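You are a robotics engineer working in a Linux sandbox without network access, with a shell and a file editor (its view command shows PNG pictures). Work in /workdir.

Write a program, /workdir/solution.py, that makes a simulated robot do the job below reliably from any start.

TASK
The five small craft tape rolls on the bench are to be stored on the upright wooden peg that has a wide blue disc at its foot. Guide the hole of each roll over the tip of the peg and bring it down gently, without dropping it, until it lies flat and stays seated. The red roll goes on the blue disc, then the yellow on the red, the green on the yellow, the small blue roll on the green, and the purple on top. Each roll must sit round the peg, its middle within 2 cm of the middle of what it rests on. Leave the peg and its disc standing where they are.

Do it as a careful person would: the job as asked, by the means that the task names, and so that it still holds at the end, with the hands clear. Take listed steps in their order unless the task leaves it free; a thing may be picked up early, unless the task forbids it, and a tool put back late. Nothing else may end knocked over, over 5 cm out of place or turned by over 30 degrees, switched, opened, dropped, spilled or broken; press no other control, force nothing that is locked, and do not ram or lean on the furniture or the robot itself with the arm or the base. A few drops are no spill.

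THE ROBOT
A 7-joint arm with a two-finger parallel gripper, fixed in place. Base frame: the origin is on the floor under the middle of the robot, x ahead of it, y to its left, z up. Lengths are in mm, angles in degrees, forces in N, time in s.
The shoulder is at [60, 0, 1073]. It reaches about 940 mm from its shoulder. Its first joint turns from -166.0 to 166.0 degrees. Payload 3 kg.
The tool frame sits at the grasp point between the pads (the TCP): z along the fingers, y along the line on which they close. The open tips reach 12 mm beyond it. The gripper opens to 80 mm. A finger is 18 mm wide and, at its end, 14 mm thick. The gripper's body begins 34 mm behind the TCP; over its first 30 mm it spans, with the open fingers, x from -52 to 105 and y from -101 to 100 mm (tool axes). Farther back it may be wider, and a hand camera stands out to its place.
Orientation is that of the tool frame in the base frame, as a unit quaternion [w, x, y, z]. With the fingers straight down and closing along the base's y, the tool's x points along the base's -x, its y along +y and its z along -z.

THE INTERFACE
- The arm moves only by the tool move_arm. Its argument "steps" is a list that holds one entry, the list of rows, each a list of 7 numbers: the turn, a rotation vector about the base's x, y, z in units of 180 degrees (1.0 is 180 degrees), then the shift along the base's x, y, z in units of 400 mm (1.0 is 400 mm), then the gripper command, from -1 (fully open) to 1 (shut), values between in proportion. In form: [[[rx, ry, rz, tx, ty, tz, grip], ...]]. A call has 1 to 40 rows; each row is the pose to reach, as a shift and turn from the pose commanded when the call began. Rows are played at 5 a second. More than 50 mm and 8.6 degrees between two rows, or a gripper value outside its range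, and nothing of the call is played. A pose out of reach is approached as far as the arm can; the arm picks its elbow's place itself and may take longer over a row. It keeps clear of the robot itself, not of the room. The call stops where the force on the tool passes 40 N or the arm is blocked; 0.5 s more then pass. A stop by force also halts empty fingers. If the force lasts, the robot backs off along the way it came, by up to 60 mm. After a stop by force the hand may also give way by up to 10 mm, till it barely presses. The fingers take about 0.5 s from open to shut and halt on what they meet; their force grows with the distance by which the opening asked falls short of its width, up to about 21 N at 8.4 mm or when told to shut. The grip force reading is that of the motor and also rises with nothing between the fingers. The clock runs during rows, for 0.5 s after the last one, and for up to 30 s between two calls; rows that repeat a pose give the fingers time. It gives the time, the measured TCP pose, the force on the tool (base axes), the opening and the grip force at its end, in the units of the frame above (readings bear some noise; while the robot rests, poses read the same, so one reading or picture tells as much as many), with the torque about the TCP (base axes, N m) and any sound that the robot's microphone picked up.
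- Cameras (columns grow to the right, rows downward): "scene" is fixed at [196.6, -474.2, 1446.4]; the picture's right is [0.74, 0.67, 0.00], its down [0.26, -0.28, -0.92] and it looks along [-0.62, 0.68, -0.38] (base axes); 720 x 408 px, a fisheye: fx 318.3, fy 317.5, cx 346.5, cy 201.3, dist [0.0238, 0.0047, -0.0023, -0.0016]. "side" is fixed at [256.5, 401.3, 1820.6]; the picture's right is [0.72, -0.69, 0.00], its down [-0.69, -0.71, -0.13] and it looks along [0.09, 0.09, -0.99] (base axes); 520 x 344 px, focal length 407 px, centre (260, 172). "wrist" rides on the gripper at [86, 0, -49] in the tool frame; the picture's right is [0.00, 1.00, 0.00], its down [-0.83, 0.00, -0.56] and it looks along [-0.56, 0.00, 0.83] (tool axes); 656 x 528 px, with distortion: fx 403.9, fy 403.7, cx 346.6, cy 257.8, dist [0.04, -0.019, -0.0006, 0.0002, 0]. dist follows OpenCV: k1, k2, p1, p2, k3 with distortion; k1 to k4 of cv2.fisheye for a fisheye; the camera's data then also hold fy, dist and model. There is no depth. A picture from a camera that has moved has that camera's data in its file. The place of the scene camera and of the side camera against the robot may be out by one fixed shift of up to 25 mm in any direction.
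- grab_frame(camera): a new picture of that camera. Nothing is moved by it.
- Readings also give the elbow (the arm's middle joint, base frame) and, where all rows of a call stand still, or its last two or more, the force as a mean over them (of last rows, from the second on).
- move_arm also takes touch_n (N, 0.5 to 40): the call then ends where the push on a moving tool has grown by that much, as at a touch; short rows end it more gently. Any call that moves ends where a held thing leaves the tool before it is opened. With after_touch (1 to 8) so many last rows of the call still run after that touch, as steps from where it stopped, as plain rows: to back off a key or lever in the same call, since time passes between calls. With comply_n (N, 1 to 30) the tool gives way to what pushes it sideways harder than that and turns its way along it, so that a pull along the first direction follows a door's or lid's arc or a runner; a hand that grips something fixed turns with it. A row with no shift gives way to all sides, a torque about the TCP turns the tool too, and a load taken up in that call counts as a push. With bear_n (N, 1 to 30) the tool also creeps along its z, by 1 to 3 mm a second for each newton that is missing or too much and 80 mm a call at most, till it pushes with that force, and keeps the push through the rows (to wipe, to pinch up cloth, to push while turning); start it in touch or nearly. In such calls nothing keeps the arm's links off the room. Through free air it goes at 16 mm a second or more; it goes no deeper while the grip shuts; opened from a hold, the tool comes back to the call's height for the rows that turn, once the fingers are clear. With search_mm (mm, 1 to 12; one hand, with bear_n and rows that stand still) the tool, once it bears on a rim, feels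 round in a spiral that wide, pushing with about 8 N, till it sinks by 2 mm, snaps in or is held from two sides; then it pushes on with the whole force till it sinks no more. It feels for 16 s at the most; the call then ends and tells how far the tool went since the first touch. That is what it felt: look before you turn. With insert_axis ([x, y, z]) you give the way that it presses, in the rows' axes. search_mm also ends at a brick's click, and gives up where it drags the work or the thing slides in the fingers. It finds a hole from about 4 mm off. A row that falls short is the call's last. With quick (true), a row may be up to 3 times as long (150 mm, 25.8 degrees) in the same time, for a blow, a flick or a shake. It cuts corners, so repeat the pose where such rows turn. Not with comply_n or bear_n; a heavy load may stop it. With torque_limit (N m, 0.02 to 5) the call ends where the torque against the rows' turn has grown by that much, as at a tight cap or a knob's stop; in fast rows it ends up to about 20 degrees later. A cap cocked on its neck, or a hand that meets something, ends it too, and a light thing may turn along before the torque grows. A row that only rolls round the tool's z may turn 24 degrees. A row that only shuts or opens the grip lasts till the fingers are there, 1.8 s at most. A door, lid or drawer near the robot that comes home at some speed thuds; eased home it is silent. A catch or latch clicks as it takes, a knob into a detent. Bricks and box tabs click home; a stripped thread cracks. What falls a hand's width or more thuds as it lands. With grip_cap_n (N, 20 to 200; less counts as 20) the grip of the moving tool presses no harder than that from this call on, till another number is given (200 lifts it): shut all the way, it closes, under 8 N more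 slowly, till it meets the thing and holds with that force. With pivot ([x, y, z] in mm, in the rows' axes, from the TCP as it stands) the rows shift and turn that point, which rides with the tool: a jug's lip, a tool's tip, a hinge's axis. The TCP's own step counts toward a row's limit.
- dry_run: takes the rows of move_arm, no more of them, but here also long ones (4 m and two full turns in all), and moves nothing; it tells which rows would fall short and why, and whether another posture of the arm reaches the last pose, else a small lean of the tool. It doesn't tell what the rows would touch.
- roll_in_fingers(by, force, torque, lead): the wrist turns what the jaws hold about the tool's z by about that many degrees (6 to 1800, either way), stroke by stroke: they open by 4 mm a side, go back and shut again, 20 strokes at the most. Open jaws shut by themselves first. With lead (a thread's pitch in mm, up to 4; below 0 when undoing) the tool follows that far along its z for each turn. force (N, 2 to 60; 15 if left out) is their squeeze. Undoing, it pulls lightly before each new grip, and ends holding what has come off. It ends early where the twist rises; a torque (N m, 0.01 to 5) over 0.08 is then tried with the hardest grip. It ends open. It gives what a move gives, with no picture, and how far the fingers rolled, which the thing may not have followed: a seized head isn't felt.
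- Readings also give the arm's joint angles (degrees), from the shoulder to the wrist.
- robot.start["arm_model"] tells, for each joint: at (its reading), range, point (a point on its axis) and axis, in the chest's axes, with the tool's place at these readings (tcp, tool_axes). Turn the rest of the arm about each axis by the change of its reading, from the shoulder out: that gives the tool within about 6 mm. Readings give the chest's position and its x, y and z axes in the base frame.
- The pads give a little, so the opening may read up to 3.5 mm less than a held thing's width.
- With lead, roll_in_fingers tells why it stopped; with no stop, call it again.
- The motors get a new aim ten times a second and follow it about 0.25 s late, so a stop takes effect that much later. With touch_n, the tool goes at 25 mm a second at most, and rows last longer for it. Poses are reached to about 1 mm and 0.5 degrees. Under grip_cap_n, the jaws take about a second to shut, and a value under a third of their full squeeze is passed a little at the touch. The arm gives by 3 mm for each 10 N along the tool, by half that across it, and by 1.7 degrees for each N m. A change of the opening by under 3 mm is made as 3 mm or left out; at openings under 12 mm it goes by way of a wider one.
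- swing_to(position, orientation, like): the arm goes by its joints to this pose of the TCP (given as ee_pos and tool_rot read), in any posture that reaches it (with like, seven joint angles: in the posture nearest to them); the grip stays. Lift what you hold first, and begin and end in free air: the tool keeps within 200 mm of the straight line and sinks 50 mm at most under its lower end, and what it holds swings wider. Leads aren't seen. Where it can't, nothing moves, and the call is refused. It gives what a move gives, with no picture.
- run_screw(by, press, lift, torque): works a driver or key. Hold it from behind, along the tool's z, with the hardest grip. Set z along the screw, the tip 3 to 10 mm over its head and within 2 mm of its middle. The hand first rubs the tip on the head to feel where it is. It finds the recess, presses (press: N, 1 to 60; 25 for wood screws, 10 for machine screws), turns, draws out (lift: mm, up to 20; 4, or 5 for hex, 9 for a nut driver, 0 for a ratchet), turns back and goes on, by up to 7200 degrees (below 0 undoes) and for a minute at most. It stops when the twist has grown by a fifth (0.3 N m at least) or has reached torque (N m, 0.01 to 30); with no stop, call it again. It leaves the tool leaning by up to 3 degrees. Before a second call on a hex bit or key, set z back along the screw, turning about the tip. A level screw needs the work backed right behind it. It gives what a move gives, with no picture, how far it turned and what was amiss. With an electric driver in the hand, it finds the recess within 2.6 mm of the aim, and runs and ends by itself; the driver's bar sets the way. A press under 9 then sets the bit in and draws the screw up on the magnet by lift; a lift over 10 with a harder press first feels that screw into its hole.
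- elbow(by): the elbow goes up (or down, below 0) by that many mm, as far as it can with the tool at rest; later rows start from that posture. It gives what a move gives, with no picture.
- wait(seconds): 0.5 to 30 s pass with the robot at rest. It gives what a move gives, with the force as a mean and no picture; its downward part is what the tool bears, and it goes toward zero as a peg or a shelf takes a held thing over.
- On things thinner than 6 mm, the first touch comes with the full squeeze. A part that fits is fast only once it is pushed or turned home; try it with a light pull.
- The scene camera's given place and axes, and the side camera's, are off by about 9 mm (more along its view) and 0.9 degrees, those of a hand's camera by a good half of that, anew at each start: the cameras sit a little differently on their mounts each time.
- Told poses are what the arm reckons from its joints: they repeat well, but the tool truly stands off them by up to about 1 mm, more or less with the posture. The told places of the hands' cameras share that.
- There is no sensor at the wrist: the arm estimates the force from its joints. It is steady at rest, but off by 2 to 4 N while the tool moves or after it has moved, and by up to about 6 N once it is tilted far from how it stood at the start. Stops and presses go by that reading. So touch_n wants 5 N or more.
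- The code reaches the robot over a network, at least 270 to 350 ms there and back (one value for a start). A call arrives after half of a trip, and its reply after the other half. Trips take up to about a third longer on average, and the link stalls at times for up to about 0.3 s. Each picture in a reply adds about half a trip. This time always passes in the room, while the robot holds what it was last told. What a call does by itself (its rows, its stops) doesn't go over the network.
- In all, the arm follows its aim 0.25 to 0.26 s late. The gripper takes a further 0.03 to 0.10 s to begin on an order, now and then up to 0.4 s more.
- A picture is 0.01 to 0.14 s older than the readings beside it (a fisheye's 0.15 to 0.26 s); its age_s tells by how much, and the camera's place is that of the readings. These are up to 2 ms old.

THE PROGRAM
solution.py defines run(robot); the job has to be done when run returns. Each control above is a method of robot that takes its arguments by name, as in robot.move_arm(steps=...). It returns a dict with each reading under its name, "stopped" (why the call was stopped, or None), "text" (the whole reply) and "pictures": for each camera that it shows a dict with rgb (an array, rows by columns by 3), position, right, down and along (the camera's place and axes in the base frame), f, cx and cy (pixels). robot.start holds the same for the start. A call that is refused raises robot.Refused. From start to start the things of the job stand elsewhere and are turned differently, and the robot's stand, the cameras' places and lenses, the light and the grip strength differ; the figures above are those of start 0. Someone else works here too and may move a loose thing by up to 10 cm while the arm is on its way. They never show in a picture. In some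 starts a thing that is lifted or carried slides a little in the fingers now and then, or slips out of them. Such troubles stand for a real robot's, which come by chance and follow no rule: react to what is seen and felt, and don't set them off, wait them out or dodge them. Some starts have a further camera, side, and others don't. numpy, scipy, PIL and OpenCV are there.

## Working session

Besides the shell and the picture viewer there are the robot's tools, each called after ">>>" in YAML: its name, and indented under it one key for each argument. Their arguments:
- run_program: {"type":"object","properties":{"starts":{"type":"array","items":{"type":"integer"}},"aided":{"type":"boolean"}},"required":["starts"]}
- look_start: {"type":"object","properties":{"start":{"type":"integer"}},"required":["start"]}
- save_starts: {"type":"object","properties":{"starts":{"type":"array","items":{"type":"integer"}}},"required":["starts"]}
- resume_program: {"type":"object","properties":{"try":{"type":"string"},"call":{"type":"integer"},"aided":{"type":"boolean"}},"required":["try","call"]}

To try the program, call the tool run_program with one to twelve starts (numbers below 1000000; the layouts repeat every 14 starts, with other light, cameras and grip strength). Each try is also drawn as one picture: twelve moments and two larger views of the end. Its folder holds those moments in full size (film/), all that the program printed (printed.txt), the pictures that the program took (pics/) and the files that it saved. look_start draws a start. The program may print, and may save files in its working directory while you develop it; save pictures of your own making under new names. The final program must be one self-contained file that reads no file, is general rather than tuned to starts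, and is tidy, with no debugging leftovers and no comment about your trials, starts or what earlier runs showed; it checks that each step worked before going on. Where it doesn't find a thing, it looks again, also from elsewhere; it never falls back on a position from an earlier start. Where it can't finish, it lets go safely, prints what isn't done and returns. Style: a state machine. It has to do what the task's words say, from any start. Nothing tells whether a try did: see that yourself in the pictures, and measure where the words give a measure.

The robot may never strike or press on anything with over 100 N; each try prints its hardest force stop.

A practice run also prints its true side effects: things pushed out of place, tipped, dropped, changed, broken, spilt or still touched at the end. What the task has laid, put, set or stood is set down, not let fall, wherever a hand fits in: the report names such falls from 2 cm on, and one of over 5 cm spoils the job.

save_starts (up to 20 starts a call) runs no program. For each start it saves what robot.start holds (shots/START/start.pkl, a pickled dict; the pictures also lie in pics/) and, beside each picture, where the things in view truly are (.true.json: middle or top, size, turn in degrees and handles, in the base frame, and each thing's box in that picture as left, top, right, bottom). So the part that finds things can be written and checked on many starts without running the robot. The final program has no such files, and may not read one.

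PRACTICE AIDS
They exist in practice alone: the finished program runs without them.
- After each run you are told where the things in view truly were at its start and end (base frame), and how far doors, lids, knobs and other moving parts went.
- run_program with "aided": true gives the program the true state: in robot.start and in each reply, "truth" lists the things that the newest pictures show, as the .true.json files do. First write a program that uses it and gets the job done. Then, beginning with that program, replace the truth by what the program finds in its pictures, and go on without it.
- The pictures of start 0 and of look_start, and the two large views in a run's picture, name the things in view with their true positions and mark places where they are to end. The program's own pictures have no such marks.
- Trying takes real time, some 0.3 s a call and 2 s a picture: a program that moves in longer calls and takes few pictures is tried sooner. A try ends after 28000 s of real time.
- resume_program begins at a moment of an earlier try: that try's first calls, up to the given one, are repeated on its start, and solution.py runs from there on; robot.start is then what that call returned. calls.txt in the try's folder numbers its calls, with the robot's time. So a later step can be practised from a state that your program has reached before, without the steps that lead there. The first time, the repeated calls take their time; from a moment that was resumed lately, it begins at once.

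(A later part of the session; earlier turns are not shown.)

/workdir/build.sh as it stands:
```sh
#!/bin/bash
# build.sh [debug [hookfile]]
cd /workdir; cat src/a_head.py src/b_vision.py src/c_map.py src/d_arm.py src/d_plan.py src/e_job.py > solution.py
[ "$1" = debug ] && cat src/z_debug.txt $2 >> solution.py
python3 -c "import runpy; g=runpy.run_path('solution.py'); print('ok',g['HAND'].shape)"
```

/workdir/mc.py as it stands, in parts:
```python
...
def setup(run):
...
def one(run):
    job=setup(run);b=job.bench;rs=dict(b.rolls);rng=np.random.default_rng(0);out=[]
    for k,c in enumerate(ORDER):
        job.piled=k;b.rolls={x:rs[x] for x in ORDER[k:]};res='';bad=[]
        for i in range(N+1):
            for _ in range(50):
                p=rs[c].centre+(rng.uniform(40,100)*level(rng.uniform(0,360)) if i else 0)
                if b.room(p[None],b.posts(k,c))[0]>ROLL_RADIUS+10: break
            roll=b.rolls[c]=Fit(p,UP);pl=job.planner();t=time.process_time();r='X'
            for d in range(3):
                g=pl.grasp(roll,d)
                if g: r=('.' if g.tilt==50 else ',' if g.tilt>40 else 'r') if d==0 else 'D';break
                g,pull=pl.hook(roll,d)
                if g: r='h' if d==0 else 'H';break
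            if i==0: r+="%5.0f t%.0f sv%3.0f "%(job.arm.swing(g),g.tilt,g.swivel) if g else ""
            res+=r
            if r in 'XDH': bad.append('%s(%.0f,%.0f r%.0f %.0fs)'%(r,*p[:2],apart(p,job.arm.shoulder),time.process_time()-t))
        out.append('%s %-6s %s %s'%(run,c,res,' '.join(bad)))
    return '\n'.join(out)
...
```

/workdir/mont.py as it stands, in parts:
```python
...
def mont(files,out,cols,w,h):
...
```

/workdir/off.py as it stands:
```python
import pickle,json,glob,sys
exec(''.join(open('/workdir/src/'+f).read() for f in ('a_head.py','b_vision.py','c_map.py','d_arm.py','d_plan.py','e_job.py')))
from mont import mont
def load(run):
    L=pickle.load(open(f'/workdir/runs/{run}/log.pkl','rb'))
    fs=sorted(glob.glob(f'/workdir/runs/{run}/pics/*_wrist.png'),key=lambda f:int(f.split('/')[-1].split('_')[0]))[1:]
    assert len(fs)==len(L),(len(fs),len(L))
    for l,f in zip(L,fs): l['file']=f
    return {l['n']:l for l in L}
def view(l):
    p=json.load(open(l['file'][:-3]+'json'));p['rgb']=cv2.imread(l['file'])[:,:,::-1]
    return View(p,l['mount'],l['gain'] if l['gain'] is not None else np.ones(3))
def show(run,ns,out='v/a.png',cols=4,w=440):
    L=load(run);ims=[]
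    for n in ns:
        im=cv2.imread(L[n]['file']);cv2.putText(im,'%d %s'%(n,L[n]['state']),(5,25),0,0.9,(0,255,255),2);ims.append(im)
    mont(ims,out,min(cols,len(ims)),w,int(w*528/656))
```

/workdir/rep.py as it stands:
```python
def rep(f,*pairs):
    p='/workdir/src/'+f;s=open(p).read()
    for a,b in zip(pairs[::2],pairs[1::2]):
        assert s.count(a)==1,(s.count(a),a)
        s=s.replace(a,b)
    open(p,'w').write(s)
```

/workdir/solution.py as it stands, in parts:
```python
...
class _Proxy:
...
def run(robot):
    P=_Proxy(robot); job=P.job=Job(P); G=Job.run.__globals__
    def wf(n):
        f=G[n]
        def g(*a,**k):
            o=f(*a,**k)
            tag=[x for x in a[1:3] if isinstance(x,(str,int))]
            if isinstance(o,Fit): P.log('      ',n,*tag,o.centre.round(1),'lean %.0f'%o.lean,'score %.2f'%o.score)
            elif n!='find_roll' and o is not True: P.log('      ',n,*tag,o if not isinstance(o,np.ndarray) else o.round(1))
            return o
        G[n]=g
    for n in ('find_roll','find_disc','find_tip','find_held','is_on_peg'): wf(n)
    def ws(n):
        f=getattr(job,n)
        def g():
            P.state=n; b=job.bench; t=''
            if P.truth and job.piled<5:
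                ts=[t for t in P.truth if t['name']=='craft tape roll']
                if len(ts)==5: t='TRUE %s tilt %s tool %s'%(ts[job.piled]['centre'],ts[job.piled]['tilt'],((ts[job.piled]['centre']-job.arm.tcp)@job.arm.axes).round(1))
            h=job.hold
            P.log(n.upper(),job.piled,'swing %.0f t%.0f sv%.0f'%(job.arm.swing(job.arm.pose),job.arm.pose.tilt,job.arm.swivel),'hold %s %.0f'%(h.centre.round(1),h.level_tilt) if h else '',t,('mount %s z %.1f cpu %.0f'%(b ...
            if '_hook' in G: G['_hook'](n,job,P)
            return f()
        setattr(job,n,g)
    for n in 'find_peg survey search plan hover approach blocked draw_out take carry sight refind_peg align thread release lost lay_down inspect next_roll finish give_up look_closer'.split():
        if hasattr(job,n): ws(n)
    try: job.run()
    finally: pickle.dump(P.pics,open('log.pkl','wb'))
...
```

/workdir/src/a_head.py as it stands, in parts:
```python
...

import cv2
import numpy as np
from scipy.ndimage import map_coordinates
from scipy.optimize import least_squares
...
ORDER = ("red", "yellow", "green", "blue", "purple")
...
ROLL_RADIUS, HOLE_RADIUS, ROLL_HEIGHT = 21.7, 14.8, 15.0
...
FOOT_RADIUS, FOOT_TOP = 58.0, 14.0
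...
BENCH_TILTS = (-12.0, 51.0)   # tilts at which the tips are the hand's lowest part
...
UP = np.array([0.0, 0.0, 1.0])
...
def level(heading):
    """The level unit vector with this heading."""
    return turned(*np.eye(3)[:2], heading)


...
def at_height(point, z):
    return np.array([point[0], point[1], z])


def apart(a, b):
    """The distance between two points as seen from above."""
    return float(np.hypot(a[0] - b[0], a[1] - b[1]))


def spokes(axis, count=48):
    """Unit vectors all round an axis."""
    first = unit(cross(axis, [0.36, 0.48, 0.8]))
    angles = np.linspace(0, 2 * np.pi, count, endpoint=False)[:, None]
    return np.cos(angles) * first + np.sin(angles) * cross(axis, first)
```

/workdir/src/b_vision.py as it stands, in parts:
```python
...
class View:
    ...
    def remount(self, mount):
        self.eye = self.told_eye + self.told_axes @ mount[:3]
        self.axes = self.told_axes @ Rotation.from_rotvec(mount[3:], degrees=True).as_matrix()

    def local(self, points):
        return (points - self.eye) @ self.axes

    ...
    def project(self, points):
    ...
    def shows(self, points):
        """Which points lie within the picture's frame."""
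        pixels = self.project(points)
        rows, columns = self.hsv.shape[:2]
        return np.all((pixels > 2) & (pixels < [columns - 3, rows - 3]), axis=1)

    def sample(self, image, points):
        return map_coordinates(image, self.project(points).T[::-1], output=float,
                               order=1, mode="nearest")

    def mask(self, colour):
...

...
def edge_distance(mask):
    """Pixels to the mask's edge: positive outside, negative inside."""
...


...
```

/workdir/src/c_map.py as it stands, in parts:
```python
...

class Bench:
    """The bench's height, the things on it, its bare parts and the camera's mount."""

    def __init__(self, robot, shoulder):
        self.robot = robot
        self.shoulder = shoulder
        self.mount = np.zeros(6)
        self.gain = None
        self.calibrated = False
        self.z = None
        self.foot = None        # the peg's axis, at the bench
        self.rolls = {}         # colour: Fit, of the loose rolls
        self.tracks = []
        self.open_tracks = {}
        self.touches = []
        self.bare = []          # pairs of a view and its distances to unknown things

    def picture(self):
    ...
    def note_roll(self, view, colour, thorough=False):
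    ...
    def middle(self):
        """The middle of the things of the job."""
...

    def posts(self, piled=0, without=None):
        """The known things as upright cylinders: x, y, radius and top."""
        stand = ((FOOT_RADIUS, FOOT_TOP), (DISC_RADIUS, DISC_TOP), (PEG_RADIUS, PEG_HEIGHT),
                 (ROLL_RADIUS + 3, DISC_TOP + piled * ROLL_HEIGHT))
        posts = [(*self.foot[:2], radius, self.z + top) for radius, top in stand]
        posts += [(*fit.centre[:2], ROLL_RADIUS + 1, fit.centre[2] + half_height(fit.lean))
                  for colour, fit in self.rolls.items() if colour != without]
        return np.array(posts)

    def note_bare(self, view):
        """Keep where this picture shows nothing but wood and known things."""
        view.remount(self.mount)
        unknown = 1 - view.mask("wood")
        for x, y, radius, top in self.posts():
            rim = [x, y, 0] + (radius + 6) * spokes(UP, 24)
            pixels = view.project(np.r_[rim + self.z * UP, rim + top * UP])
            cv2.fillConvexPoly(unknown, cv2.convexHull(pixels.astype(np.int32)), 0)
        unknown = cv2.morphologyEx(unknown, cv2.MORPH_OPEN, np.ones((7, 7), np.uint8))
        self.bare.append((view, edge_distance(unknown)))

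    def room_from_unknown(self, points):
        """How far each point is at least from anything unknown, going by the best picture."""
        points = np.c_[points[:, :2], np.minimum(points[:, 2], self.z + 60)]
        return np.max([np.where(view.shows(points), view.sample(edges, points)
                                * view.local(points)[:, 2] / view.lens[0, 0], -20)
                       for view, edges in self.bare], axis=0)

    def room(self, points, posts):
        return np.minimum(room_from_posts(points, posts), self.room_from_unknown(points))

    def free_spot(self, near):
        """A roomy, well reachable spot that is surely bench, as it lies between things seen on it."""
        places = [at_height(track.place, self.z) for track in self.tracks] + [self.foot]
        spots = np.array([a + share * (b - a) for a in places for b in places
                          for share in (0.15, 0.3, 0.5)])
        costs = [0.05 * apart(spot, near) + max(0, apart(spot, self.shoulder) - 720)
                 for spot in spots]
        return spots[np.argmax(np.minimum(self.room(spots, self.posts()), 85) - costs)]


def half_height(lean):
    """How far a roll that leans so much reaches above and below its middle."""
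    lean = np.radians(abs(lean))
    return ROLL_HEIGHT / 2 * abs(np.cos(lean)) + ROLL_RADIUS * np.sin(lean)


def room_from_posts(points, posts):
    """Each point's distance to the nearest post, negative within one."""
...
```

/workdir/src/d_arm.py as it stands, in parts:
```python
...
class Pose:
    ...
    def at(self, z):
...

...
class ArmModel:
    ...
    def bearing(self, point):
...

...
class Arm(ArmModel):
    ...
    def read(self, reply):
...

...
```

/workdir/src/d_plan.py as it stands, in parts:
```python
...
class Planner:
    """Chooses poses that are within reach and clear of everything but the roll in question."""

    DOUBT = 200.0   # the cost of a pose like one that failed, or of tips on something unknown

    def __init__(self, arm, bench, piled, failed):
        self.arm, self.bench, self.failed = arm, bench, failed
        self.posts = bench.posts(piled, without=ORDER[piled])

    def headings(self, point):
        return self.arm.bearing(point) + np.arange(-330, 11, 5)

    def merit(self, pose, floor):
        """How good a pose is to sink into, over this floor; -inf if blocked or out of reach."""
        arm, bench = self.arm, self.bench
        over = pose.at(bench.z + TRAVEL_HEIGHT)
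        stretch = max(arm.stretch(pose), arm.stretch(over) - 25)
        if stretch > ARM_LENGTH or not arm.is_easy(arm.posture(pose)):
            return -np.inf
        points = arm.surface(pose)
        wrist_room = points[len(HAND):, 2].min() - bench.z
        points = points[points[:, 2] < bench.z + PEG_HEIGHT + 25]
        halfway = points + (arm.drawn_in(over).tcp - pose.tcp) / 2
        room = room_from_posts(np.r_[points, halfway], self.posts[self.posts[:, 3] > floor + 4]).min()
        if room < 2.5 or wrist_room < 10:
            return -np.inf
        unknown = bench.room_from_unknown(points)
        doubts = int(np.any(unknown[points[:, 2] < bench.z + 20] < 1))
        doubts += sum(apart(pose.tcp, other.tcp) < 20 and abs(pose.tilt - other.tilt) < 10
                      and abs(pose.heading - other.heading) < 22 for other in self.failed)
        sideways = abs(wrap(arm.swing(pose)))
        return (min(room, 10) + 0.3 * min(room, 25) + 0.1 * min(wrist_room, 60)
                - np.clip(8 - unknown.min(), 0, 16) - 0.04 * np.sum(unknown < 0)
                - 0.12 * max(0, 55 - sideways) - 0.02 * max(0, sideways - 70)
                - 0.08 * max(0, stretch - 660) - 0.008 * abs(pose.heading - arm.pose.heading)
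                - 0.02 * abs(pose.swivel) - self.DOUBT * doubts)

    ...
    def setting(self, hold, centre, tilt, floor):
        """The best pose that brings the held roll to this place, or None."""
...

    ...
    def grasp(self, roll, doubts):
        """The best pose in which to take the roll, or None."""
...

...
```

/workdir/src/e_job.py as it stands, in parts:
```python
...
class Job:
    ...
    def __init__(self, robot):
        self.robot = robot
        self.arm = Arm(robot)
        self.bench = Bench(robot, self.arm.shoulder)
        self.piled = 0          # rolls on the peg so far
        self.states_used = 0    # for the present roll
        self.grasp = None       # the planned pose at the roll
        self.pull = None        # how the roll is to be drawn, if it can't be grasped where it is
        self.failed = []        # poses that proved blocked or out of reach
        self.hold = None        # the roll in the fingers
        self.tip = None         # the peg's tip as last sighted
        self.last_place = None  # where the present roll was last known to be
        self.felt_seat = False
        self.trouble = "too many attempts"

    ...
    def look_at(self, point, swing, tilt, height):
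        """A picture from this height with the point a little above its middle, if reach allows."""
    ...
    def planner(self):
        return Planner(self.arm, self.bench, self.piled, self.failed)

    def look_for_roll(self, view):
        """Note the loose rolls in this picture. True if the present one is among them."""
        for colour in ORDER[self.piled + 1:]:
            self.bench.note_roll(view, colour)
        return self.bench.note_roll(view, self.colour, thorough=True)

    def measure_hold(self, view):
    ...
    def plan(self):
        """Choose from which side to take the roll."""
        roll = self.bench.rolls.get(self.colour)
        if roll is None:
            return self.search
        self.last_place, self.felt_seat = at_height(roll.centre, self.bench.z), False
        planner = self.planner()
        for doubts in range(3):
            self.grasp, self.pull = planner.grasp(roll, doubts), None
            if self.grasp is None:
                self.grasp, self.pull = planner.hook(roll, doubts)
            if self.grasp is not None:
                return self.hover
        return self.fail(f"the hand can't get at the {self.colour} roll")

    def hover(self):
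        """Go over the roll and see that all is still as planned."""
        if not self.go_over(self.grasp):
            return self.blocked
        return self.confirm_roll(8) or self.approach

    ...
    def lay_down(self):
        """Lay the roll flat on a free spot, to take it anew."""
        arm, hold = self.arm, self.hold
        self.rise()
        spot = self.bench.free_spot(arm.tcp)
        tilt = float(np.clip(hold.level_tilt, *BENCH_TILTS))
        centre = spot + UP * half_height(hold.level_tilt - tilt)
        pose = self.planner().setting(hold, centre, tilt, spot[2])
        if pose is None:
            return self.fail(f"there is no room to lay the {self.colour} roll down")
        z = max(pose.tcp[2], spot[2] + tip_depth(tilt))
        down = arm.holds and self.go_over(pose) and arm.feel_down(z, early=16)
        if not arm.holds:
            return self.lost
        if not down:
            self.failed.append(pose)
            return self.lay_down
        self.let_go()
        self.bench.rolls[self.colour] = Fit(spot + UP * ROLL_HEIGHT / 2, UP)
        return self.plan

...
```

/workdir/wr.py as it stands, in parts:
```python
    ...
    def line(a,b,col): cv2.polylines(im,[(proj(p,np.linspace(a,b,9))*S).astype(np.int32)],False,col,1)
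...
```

```bash
cd /workdir && grep -v "find_disc None" runs/012_start14/dbg.txt | sed -n '/^PLAN/,$p' | cut -c1-190
```

```text
PLAN 3 swing -91 t42 sv-12  TRUE [526.0, 779.0, 908.0] tilt 0 tool [-123.6 -242.8  319.4] mount [-3.16  9.14 -9.69 -0.61 -0.26  0.49] z 899.9 cpu 2
HOVER 3 swing -91 t42 sv-12  TRUE [526.0, 779.0, 908.0] tilt 0 tool [-123.6 -242.8  319.4] 
    #12 t=221 [495.2, 796.0, 1080.4] w 79.9 q [45, 62, 38, 46, -53, 38, -152] F [-0.6, -0.8, 1.9] 
    swing_to like [55, 56, 13, 48, -26, 33, -160] swivel now -33
    #13 t=223 [494.9, 796.2, 1079.7] w 79.9 q [54, 56, 14, 48, -27, 33, -160] F [-0.6, 0.4, 0.7] 
    swing_to like [69, 56, -13, 49, 6, 31, -172] swivel now -12
    #14 t=225 [495.0, 796.0, 1079.8] w 79.9 q [68, 56, -13, 50, 6, 31, -172] F [0.4, 0.6, -0.3] 
    swing_to like [80, 61, -38, 48, 36, 34, -184] swivel now 12
    #15 t=227 [495.8, 796.2, 1080.2] w 79.9 q [80, 62, -40, 47, 38, 35, -184] F [0.1, 0.7, 0.1] 
    swing_to like [86, 69, -60, 45, 61, 41, -190] swivel now 36
    #16 t=228 [494.8, 796.2, 1080.5] w 79.9 q [85, 67, -56, 45, 56, 40, -188] F [-0.5, 0.4, 0.4] 
    #17 pic
       find_roll blue [526.  778.2 906.7] lean 0 score 0.96
APPROACH 3 swing -7 t45 sv51  TRUE [526.0, 779.0, 908.0] tilt 0 tool [-118.5   35.3  125.5] 
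    #18 t=234 [496.4, 795.9, 984.4] w 54.0 q [85, 72, -50, 49, 57, 30, -191] F [0.3, 0.7, 1.0] 
    #19 t=236 [496.3, 796.2, 958.5] w 54.0 q [85, 75, -51, 48, 60, 29, -192] F [1.5, 0.8, 0.4] 
    #20 pic
       find_roll blue [525.3 777.8 907.3] lean 0 score 0.68
DRAW_OUT 3 swing -7 t45 sv48  TRUE [526.0, 779.0, 908.0] tilt 0 tool [-33.2  34.2  38.2] 
    #21 t=239 [496.4, 796.3, 958.7] w 54.0 q [85, 75, -51, 48, 60, 29, -192] F [0.8, 1.0, -0.1] 
    #22 t=242 [496.7, 796.0, 922.6] w 54.0 q [84, 78, -49, 46, 60, 26, -192] F [-0.1, 0.8, 1.7] 
    #23 t=245 [447.8, 807.0, 922.9] w 54.0 q [90, 75, -48, 54, 59, 24, -190] F [1.6, 0.1, 0.4] 
PLAN 3 swing -10 t45 sv45  TRUE [481.0, 786.0, 908.0] tilt 0 tool [-8.7 39.2 12.4] mount [ -3.3    9.5  -10.23  -0.57  -0.26   0.62] z 899.6 cpu 18
HOVER 3 swing -10 t45 sv45  TRUE [481.0, 786.0, 908.0] tilt 0 tool [-8.7 39.2 12.4] 
    #24 t=248 [474.0, 783.9, 1079.1] w 54.0 q [94, 62, -55, 62, 58, 27, -193] F [-1.5, 1.7, 2.6] 
    #25 pic
       find_roll blue [481.2 785.6 906. ] lean 0 score 0.98
BLOCKED 3 swing -10 t50 sv48  TRUE [481.0, 786.0, 908.0] tilt 0 tool [-127.4    4.6  114.3] 
    #26 t=251 [473.9, 784.0, 1078.8] w 54.0 q [94, 62, -55, 62, 58, 27, -193] F [-1.3, 1.6, 2.5] mean force: [-1.37, 1.56, 2.58]
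PLAN 3 swing -10 t50 sv48  TRUE [481.0, 786.0, 908.0] tilt 0 tool [-127.1    4.4  114.2] mount [ -3.33   9.32 -10.43  -0.6   -0.26   0.62] z 899.7 cpu 19
HOVER 3 swing -10 t50 sv48  TRUE [481.0, 786.0, 908.0] tilt 0 tool [-127.1    4.4  114.2] 
    #27 t=253 [473.0, 771.1, 1079.1] w 54.0 q [84, 65, -57, 41, 48, 59, -176] F [-0.1, 0.7, 1.4] 
    #28 pic
       find_roll blue [481.2 785.5 907.9] lean 0 score 1.00
APPROACH 3 swing -15 t30 sv51  TRUE [481.0, 786.0, 908.0] tilt 0 tool [-72.1  -3.9 156. ] 
    #29 t=260 [477.3, 780.2, 986.3] w 54.0 q [85, 72, -56, 43, 52, 52, -177] F [-0.1, 0.6, 0.8] 
    #30 t=262 [479.4, 782.9, 952.7] w 54.0 q [83, 75, -55, 41, 52, 50, -176] F [-1.3, 1.4, 1.0] 
    #31 pic
       find_roll blue [480.8 785.7 907.6] lean 0 score 0.91
TAKE 3 swing -15 t30 sv51  TRUE [481.0, 786.0, 908.0] tilt 0 tool [-19.7  -0.8  40.3] 
    #32 t=264 [479.5, 782.9, 952.9] w 54.0 q [83, 75, -55, 41, 52, 50, -176] F [-1.4, 1.4, 0.6] 
    #33 t=268 [479.4, 782.8, 915.0] w 54.0 q [83, 78, -53, 41, 51, 46, -176] F [-0.5, 0.5, 1.9] stopped in row 12: TOUCH
    #34 t=269 [479.4, 783.6, 915.9] w 54.0 q [82, 78, -53, 39, 50, 47, -175] F [-1.7, 0.6, 0.8] 
    #35 t=271 [479.4, 783.6, 915.9] w 43.4 q [82, 78, -53, 39, 50, 47, -175] F [-1.8, 0.7, 0.7] mean force: [-1.9, 0.79, 0.67]
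LAY_DOWN 3 swing -15 t30 sv51 hold [-2.  -0.   8.6] 30 TRUE [481.0, 786.0, 908.0] tilt 0 tool [-1.5 -0.5  8.3] 
    #36 t=274 [472.9, 771.6, 1079.1] w 43.4 q [83, 65, -53, 40, 43, 59, -174] F [0.8, 0.9, -0.6] 
    #37 t=280 [415.3, 555.5, 1078.3] w 43.4 q [84, 64, -71, 37, 40, 124, -41] F [-0.3, 3.1, -0.3] 
    #38 t=285 [508.2, 565.3, 1079.0] w 43.4 q [97, 50, -77, 86, 80, 84, 85] F [-1.2, 1.7, -0.4] 
    #39 t=286 [508.9, 556.1, 1078.7] w 43.4 q [104, 51, -81, 93, 82, 77, 94] F [-0.2, 3.3, 0.8] 
    swing_to like [98, 38, -66, 94, 67, 66, 97] swivel now 54
    #40 t=288 [508.9, 555.9, 1079.6] w 43.4 q [96, 35, -63, 94, 64, 64, 98] F [-0.3, 0.0, 0.4] 
    swing_to like [83, 26, -43, 95, 51, 55, 103] swivel now 33
    #41 t=290 [508.6, 556.4, 1079.1] w 43.4 q [82, 26, -42, 95, 51, 55, 103] F [-0.2, 1.9, -0.7] 
    swing_to like [47, 20, 0, 97, 31, 47, 113] swivel now 18
    #42 t=292 [508.7, 556.3, 1079.4] w 43.4 q [46, 20, 1, 97, 31, 46, 113] F [-0.3, 0.1, -0.6] 
    #43 t=297 [508.3, 556.7, 983.8] w 43.4 q [46, 26, 3, 102, 36, 36, 106] F [-0.1, 1.6, 1.5] 
    #44 t=301 [509.0, 556.3, 923.0] w 43.4 q [44, 32, 5, 102, 39, 31, 101] F [-0.2, 1.0, 2.1] stopped in row 17: TOUCH
    #45 t=303 [509.0, 556.3, 923.0] w 54.5 q [44, 32, 5, 102, 39, 32, 102] F [-0.2, 1.1, 1.5] mean force: [-0.11, 1.3, 1.39]
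    #46 t=306 [508.6, 556.4, 1078.6] w 54.5 q [46, 20, 2, 97, 30, 47, 113] F [0.6, -1.2, -1.7] 
PLAN 3 swing -315 t30 sv0  TRUE [508.0, 560.0, 915.0] tilt 21 tool [-78.6   0.7 143.5] mount [-2.99  9.27 -9.73 -0.6  -0.3   0.65] z 899.1 cpu 21
HOVER 3 swing -315 t30 sv0  TRUE [508.0, 560.0, 915.0] tilt 21 tool [-78.6   0.7 143.5] 
    #47 t=308 [509.4, 555.0, 1079.2] w 54.5 q [38, 21, 8, 98, 47, 50, 90] F [1.6, 0.7, -0.3] 
    #48 pic
       find_disc [467.1 635.2 925. ] lean 0 score 0.89
       find_roll purple [513.1 517.4 906.5] lean 0 score 0.85
       find_roll blue [508.7 559.7 914.7] lean 21 score 1.00
PLAN 3 swing -305 t43 sv-3  TRUE [508.0, 560.0, 915.0] tilt 21 tool [-107.5    0.6  124.2] mount [-2.44  8.33 -9.56 -0.7  -0.37  0.74] z 899.1 cpu 22
HOVER 3 swing -305 t43 sv-3  TRUE [508.0, 560.0, 915.0] tilt 21 tool [-107.5    0.6  124.2] 
    #49 t=312 [508.5, 556.7, 1078.7] w 54.5 q [46, 20, 2, 97, 30, 47, 114] F [-0.6, -1.0, -0.8] 
    #50 pic
       find_roll purple [513.3 517.3 906.2] lean 0 score 0.85
       find_roll blue [508.9 559.7 915. ] lean 21 score 0.99
APPROACH 3 swing -315 t30 sv0  TRUE [508.0, 560.0, 915.0] tilt 21 tool [-78.5   0.7 143.7] 
    #51 t=318 [509.3, 556.6, 986.6] w 54.5 q [44, 26, 4, 101, 34, 37, 107] F [1.5, 0.2, 2.8] 
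    #52 t=320 [508.7, 556.7, 952.5] w 54.5 q [44, 29, 5, 102, 36, 34, 104] F [-1.0, 1.9, 1.1] 
    #53 pic
       find_roll purple [513.5 518.1 906.8] lean 0 score 0.82
       find_roll blue [509.2 559.6 915.1] lean 28 score 1.00
TAKE 3 swing -315 t30 sv-3  TRUE [508.0, 560.0, 915.0] tilt 21 tool [-15.7  -0.2  34.2] 
    #54 t=323 [508.7, 556.6, 952.7] w 54.5 q [44, 29, 5, 102, 36, 34, 104] F [-1.1, 2.2, 1.2] 
    #55 t=326 [509.0, 556.6, 917.1] w 54.5 q [43, 32, 6, 102, 38, 31, 102] F [0.9, 0.1, 0.2] 
    #56 t=327 [509.0, 556.6, 916.8] w 43.7 q [43, 32, 6, 102, 38, 31, 102] F [0.8, 0.0, 0.2] mean force: [0.88, -0.01, 0.29]
LAY_DOWN 3 swing -315 t30 sv-3 hold [1.7 0.  2.9] 57 TRUE [508.0, 560.0, 915.0] tilt 21 tool [ 2.1 -0.6  3.3] 
    #57 t=331 [509.1, 556.7, 1079.1] w 43.7 q [45, 20, 3, 97, 30, 47, 113] F [-0.2, 0.0, -1.4] 
GIVE_UP 3 swing -315 t30 sv0 hold [1.7 0.  2.9] 57 TRUE [508.0, 560.0, 1077.0] tilt 21 tool [ 1.9 -0.7  3.5] 
LAY_DOWN 3 swing -315 t30 sv0 hold [1.7 0.  2.9] 57 TRUE [508.0, 560.0, 1077.0] tilt 21 tool [ 1.9 -0.7  3.5] 
LAY_DOWN 3 swing -315 t30 sv0 hold [1.7 0.  2.9] 57 TRUE [508.0, 560.0, 1077.0] tilt 21 tool [ 1.9 -0.7  3.5] 
LAY_DOWN 3 swing -315 t30 sv0 hold [1.7 0.  2.9] 57 TRUE [508.0, 560.0, 1077.0] tilt 21 tool [ 1.9 -0.7  3.5] 
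    #58 t=338 [509.3, 556.9, 982.0] w 43.7 q [44, 27, 5, 101, 34, 37, 106] F [0.7, 1.4, 0.5] 
    #59 t=342 [509.7, 556.7, 916.6] w 43.7 q [43, 33, 7, 102, 37, 31, 102] F [-0.1, 0.7, 1.5] stopped in row 17: TOUCH
    #60 t=344 [509.6, 556.6, 916.5] w 53.5 q [43, 32, 7, 102, 38, 30, 101] F [1.7, 1.4, 1.0] mean force: [1.34, 1.38, 0.87]
    #61 t=347 [509.3, 556.3, 1078.9] w 53.5 q [44, 20, 4, 97, 30, 46, 113] F [-0.1, 0.3, -3.4] 
```

View /workdir/runs/012_start14/film.png

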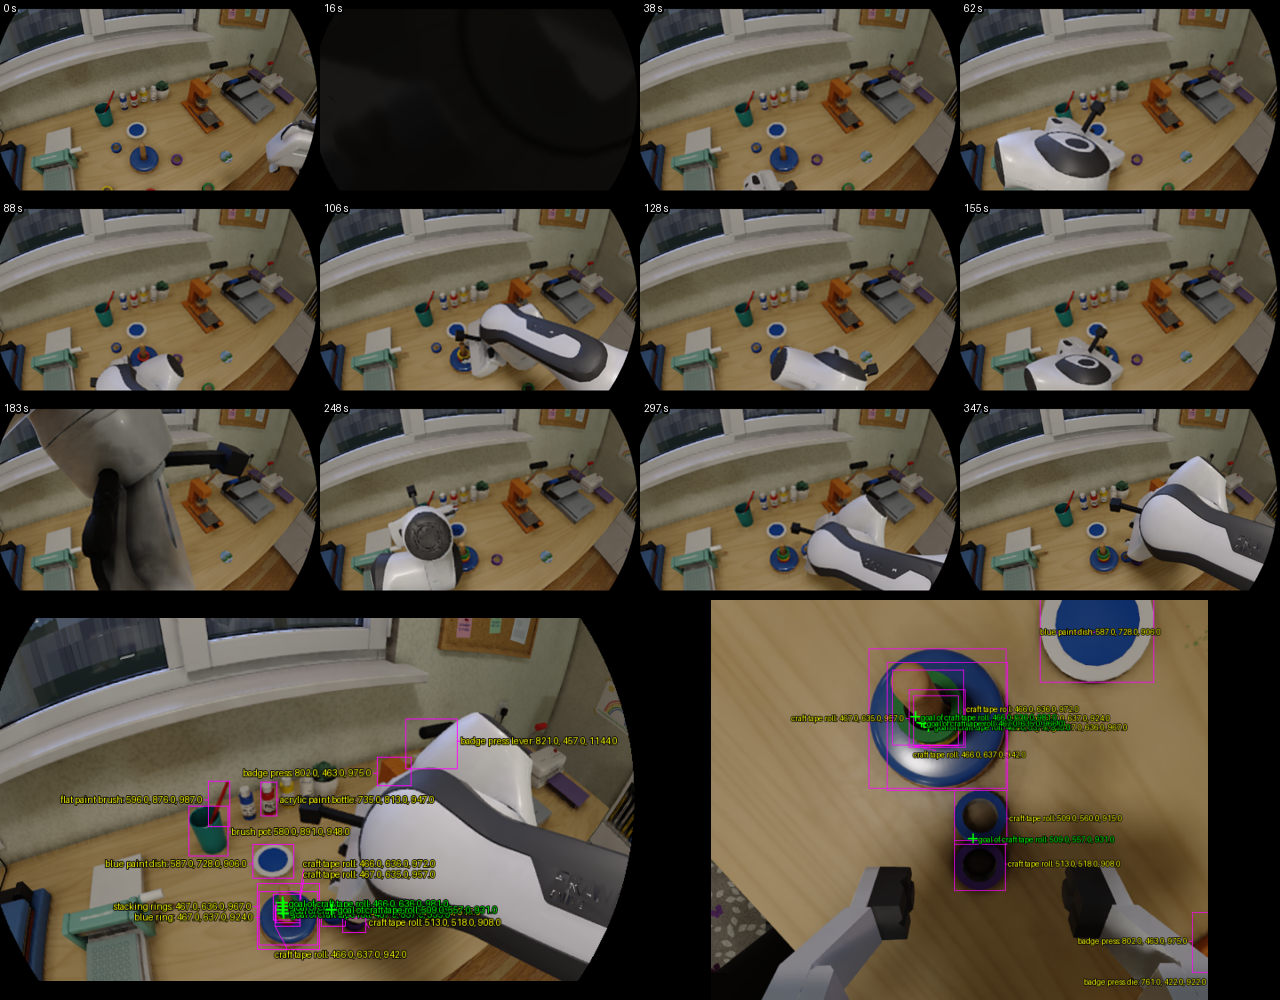

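```bash
cd /workdir && cat > t.py <<'EOF'
from mc import *
run='011_start14'
job=setup(run);b=job.bench;L=load(run)
th={}
for l in L.values():
    for t in l['truth'] or []: th[t['name']]=t
for k,t in th.items():
    if 'roll'!=k[-4:]: print({a:v for a,v in t.items() if a in('name','centre','size','yaw','handles','foot_top_z')})
ims=[]
for v,e in b.bare:
    im=np.clip(v.rgb[:,:,::-1],0,255).astype(np.uint8).copy();im[np.abs(e)<1]=(255,0,255);ims.append(im)
m=b.middle();g=np.stack(np.meshgrid(np.arange(-400,400,3)+m[0],np.arange(400,-400,-3)+m[1]),-1).reshape(-1,2)
def hm():
    H=np.zeros(len(g));occ=np.ones(len(g),bool)
    for h in range(0,180,10):
        P=np.c_[g,np.full(len(g),b.z+h)]
        sh=np.array([v.shows(P) for v,e in b.bare]);fr=np.array([v.sample(e,P)>0 for v,e in b.bare])
        occ=np.where(sh.any(0),~(sh&fr).any(0),occ);H[occ]=h+10
    return cv2.applyColorMap((H.reshape(267,267)*1.4).astype(np.uint8),cv2.COLORMAP_JET)
ims.append(hm())
for l in L.values():
    if l['state'] in('hover','inspect','find_peg') and l['piled']<=3: b.note_bare(view(l))
ims.append(hm())
mont(ims,'v/a.png',3,560,450)
EOF
python3 t.py
```

```text
{'name': 'blue ring', 'centre': [467.0, 637.0, 924.0], 'size': [108.0, 103.0, 22.0], 'yaw': -135.0, 'foot_top_z': [913.0, 934.0]}
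{'name': 'badge press lever', 'centre': [821.0, 457.0, 1144.0], 'handles': [[792.0, 453.0, 1190.0]]}
{'name': 'badge blank', 'centre': [587.0, 318.0, 902.0], 'size': [58.0, 58.0, 4.0], 'yaw': -45.0, 'foot_top_z': [900.0, 904.0]}
{'name': 'badge press die', 'centre': [761.0, 422.0, 922.0], 'handles': [[725.0, 386.0, 923.0]]}
{'name': 'stacking rings', 'centre': [467.0, 636.0, 967.0], 'size': [115.0, 115.0, 135.0], 'yaw': -135.0, 'foot_top_z': [900.0, 1035.0]}
{'name': 'blue paint dish', 'centre': [587.0, 728.0, 906.0], 'size': [92.0, 92.0, 12.0], 'yaw': -135.0, 'foot_top_z': [900.0, 912.0]}
{'name': 'badge press ram', 'centre': [820.0, 481.0, 965.0]}
{'name': 'badge press', 'centre': [802.0, 463.0, 975.0], 'size': [120.0, 230.0, 150.0], 'yaw': -45.0, 'foot_top_z': [900.0, 1050.0]}
{'name': 'embossing roller pattern flap', 'centre': [189.0, 868.0, 938.0], 'handles': [[127.0, 806.0, 938.0]]}
{'name': 'embossing roller platform', 'centre': [191.0, 870.0, 929.0]}
{'name': 'embossing roller crank', 'centre': [282.0, 934.0, 959.0], 'handles': [[360.0, 856.0, 994.0]]}
{'name': 'embossing roller', 'centre': [269.0, 948.0, 945.0], 'size': [184.0, 400.0, 90.0], 'yaw': -45.0, 'foot_top_z': [900.0, 990.0]}
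{'name': 'flat paint brush', 'centre': [596.0, 876.0, 987.0], 'size': [16.0, 11.0, 190.0], 'yaw': -133.0, 'foot_top_z': [903.0, 1071.0]}
{'name': 'brush pot', 'centre': [580.0, 891.0, 948.0], 'size': [74.0, 72.0, 95.0], 'yaw': -135.0, 'foot_top_z': [900.0, 995.0]}
{'name': 'acrylic paint bottle', 'centre': [735.0, 813.0, 947.0], 'size': [36.0, 36.0, 94.0], 'yaw': -36.0, 'foot_top_z': [900.0, 994.0]}
```

View /workdir/v/a.png

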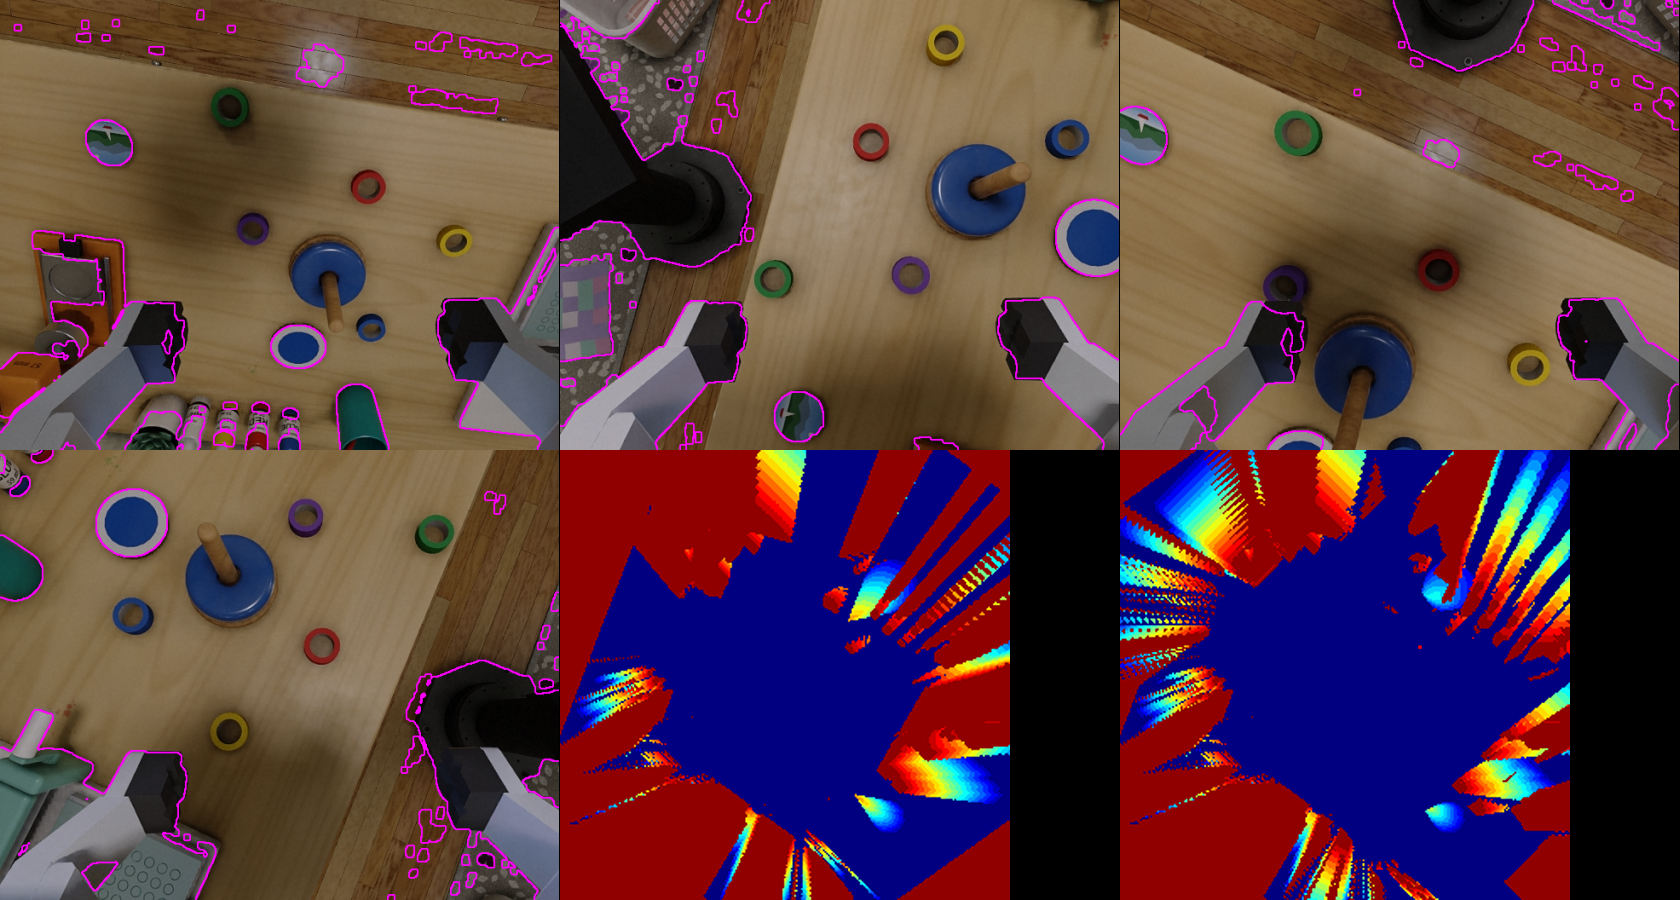

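```bash
cd /workdir && python3 - <<'EOF'
from rep import rep
s=open('src/c_map.py').read()
a=s.index('    def note_bare');b=s.index('def half_height')
s=s[:a]+'''    def note_bare(self, view):
        """Note the space through which this picture shows bare wood or known things."""
        if self.space is None:
            self.space = Space(self.middle())
        view.remount(self.mount)
        unknown = 1 - view.mask("wood")
        for x, y, radius, top in self.posts():
            rim = [x, y, 0] + (radius + 5) * spokes(UP, 24)
            pixels = view.project(np.r_[rim + self.z * UP, rim + top * UP])
            cv2.fillConvexPoly(unknown, cv2.convexHull(pixels.astype(np.int32)), 0)
        self.space.carve(view, cv2.morphologyEx(unknown, cv2.MORPH_OPEN, np.ones((7, 7), np.uint8)))

    def room(self, points, posts):
        return np.minimum(room_from_posts(points, posts), self.space.room(points))

    def free_spots(self, near):
        """Roomy spots, best first, that are surely bench: between things seen on it or by the peg."""
        places = [at_height(track.place, self.z) for track in self.tracks]
        between = [a + share * (b - a) for a in places for b in places for share in (0.2, 0.5)]
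        beside = list(self.foot + 2.3 * FOOT_RADIUS * spokes(UP, 24))
        spots = np.unique(np.round(between + beside), axis=0)
        room = self.room(spots, self.posts())
        costs = [0.05 * apart(spot, near) + max(0, abs(apart(spot, self.shoulder) - 660) - 60)
                 for spot in spots] - np.minimum(room, 75)
        return [at_height(spots[index], self.z) for index in np.argsort(costs)
                if room[index] > ROLL_RADIUS + 15]


'''+s[b:]
s=s.replace('''class Bench:
''','''class Space:
    """The space just over the bench, in cells. A cell counts as taken till it is seen through."""

    CELL, COUNT = np.array([4.0, 4.0, 12.0]), np.array([240, 240, 10])

    def __init__(self, middle):
        self.corner = middle - at_height(self.CELL * self.COUNT / 2, -3)
        self.taken = np.ones(self.COUNT, np.uint8)
        self.gaps = None

    def carve(self, view, unknown):
        """Free the cells that lie, in this picture, clear of the mask of unknown things."""
        cells = np.argwhere(self.taken)
        points = self.corner + cells * self.CELL
        pixel_size = view.local(points)[:, 2] / view.lens[0, 0]
        clear = view.shows(points) & (view.sample(edge_distance(unknown), points) * pixel_size > 2)
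        self.taken[tuple(cells[clear].T)] = 0
        self.gaps = self.CELL[0] * np.dstack([edge_distance(self.taken[..., layer:].max(axis=2))
                                              for layer in range(self.COUNT[2])])

    def room(self, points):
        """How far sideways each point is from what is taken at its height or above it."""
        x, y, layer = ((points - self.corner) / self.CELL).T
        gaps = map_coordinates(self.gaps, [x, y, np.floor(layer)], order=1, mode="nearest")
        return np.where(layer < self.COUNT[2], gaps, 1000.0)


class Bench:
''')
open('src/c_map.py','w').write(s)
rep('c_map.py','''        self.bare = []          # pairs of a view and its distances to unknown things
''','''        self.piled = 0          # how many rolls are on the peg
        self.space = None
''','''def posts(self, piled=0, without=None)''','''def posts(self, without=None)''','''DISC_TOP + piled * ROLL''','''DISC_TOP + self.piled * ROLL''',
'''its bare parts and''','''the free space over it and''')
rep('d_plan.py','''    def __init__(self, arm, bench, piled, failed):''','''    def __init__(self, arm, bench, failed):''',
'''bench.posts(piled, without=ORDER[piled])''','''bench.posts(without=ORDER[bench.piled])''',
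'''or of tips on something unknown''','''or in space not seen to be free''',
'''        unknown = bench.room_from_unknown(points)
        doubts = int(np.any(unknown[points[:, 2] < bench.z + 20] < 1))
''','''        unknown = bench.space.room(points)
        doubts = int(unknown.min() < 1)
''',
'''                - np.clip(8 - unknown.min(), 0, 16) - 0.04 * np.sum(unknown < 0)
''','''                + 0.5 * np.clip(unknown.min(), -20, 20) - 80 * np.mean(unknown < 1) ** 0.5
''')
s=open('src/e_job.py').read()
s=s.replace('''        self.piled = 0          # rolls on the peg so far
''','').replace('self.bench, self.piled, self.failed','self.bench, self.failed').replace('self.piled','self.bench.piled')
open('src/e_job.py','w').write(s)
s=open('src/z_debug.txt').read().replace('job.piled','job.bench.piled').replace(' look_closer',' look_round');open('src/z_debug.txt','w').write(s)
rep('e_job.py','''        spot = self.bench.free_spot(arm.tcp)
        tilt = float(np.clip(hold.level_tilt, *BENCH_TILTS))
        centre = spot + UP * half_height(hold.level_tilt - tilt)
        pose = self.planner().setting(hold, centre, tilt, spot[2])
        if pose is None:
            return''','''        tilt = float(np.clip(hold.level_tilt, *BENCH_TILTS))
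        for doubts, spot in product(range(3), self.bench.free_spots(arm.tcp)[:12]):
            centre = spot + UP * half_height(hold.level_tilt - tilt)
            pose = self.planner().setting(hold, centre, tilt, spot[2], doubts)
            if pose is not None:
                break
        else:
            return''',
'''            if self.grasp is not None:
                return self.hover
''','''            if self.grasp is not None and (looked_round or self.pull is None):
                return self.hover
            if not looked_round:
                return self.look_round
''',
'''        planner = self.planner()
        for doubts''','''        looked_round = any(apart(place, roll.centre) < 40 for place in self.looked_round)
        planner = self.planner()
        for doubts''',
'''            if self.grasp is None:
                self.grasp, self.pull''','''            if self.grasp is None and looked_round:
                self.grasp, self.pull''',
''' and (looked_round or self.pull is None)''','',
'''    def hover(self):''','''    def look_round(self):
        """See more of the free space round a roll that is hard to get at."""
        self.looked_round.append(self.last_place)
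        outward = self.arm.bearing(self.last_place)
        for turn, swing, tilt in ((120, -30, 25), (-120, -30, 25), (120, -100, 45), (180, -180, 20),
                                  (-120, -270, 45)):
            self.bench.note_bare(self.look_at(self.last_place + 90 * level(outward + turn),
                                              swing, tilt, 370))
        return self.plan

    def hover(self):''',
'''        self.hold = None        # the roll''','''        self.looked_round = []  # places round which the free space has been looked at
        self.hold = None        # the roll''',
'''        return self.bench.note_roll(view, self.colour, thorough=True)
''','''        found = self.bench.note_roll(view, self.colour, thorough=True)
        self.bench.note_bare(view)
        return found
''')
rep('a_head.py','''replace

import cv2''','''replace
from itertools import product

import cv2''')
EOF
sed -i 's/job.piled/job.bench.piled/g; s/b.posts(k,c)/b.posts(c)/' mc.py hooks/p3.txt; ./build.sh debug hooks/p3.txt
cat > t.py <<'EOF'
from mc import *
def f(run):
    job=setup(run);b=job.bench;rs=dict(b.rolls);sp=b.space
    H=(sp.gaps<0).sum(2).T[::-1];im=cv2.applyColorMap((H*25).astype(np.uint8),cv2.COLORMAP_BONE);im=cv2.resize(im,None,fx=2,fy=2,interpolation=0);s=run
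    px=lambda p:(int((p[0]-sp.corner[0])/2),int(480-(p[1]-sp.corner[1])/2))
    cv2.circle(im,px(b.foot),29,(255,100,0),1)
    for k,c in enumerate(ORDER):
        b.piled=k;b.rolls={x:rs[x] for x in ORDER[k:]};pl=job.planner();g=pl.grasp(rs[c],0);col=[(0,0,255),(0,255,255),(0,255,0),(255,100,0),(255,0,255)][k]
        cv2.circle(im,px(rs[c].centre),11,col,1)
        if g: cv2.line(im,px(g.tcp),px(g.tcp-100*level(g.heading)),col,1)
        s+=' | %4.0f t%.0f sv%.0f m%.0f'%(job.arm.swing(g),g.tilt,g.swivel,pl.merit(g,b.z)) if g else ' | NONE'
    print(s);return im
with Pool() as p: ims=p.map(f,['007_start%d'%i for i in range(1,9)]+['008_start%d'%i for i in range(9,15)])
mont(ims,'v/a.png',5,340,340)
EOF
export OMP_NUM_THREADS=1 OPENBLAS_NUM_THREADS=1; time python3 t.py
```

```text
ok (2384, 3)
007_start3 | -240 t50 sv0 m17 | -130 t43 sv0 m20 | -325 t50 sv0 m23 |  -30 t50 sv0 m21 |  -75 t50 sv0 m31
007_start4 | -140 t50 sv0 m31 | -280 t50 sv0 m28 |  -75 t50 sv0 m33 | -260 t20 sv0 m17 |  -55 t50 sv0 m29
007_start5 |  -70 t50 sv0 m18 | -290 t50 sv0 m32 | -110 t43 sv0 m21 |  -60 t43 sv0 m23 | NONE
007_start6 | -295 t50 sv0 m30 |  -30 t50 sv0 m29 | -185 t43 sv0 m6 | NONE | NONE
008_start11 |  -90 t50 sv0 m31 | -290 t50 sv0 m32 | -100 t43 sv0 m22 | -290 t50 sv0 m32 | -310 t30 sv0 m23
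008_start12 | -155 t50 sv0 m24 | -145 t50 sv0 m31 |  -96 t50 sv0 m30 | -295 t50 sv0 m32 |  -85 t50 sv0 m30
007_start1 | -315 t50 sv0 m20 | -285 t50 sv0 m32 | -106 t50 sv0 m32 | NONE |  -55 t30 sv0 m24
007_start2 | -290 t50 sv0 m32 |  -55 t50 sv0 m29 |  -20 t50 sv0 m22 | NONE |  -25 t50 sv0 m7
007_start7 | -130 t50 sv0 m31 | -290 t50 sv0 m32 |  -95 t50 sv0 m30 | NONE |  -90 t30 sv0 m24
007_start8 |  -70 t50 sv0 m20 | -280 t50 sv0 m29 | -270 t50 sv0 m31 |  -25 t50 sv0 m23 | NONE
008_start9 | -310 t50 sv0 m24 | -325 t50 sv0 m28 | -130 t50 sv0 m27 |  -10 t30 sv-30 m10 |  -60 t50 sv0 m33
008_start10 | -185 t50 sv0 m26 | -274 t50 sv0 m30 | -330 t50 sv0 m18 | -315 t50 sv0 m26 | -285 t30 sv0 m26
008_start13 | -305 t50 sv0 m28 | -310 t50 sv0 m25 |  -85 t50 sv0 m33 | -325 t20 sv55 m9 |  -35 t50 sv0 m23
008_start14 | -320 t50 sv0 m30 | -305 t50 sv0 m23 | -111 t50 sv0 m32 | NONE | -330 t50 sv0 m20
real	0m35.328s
user	1m6.158s
sys	0m1.318s
```

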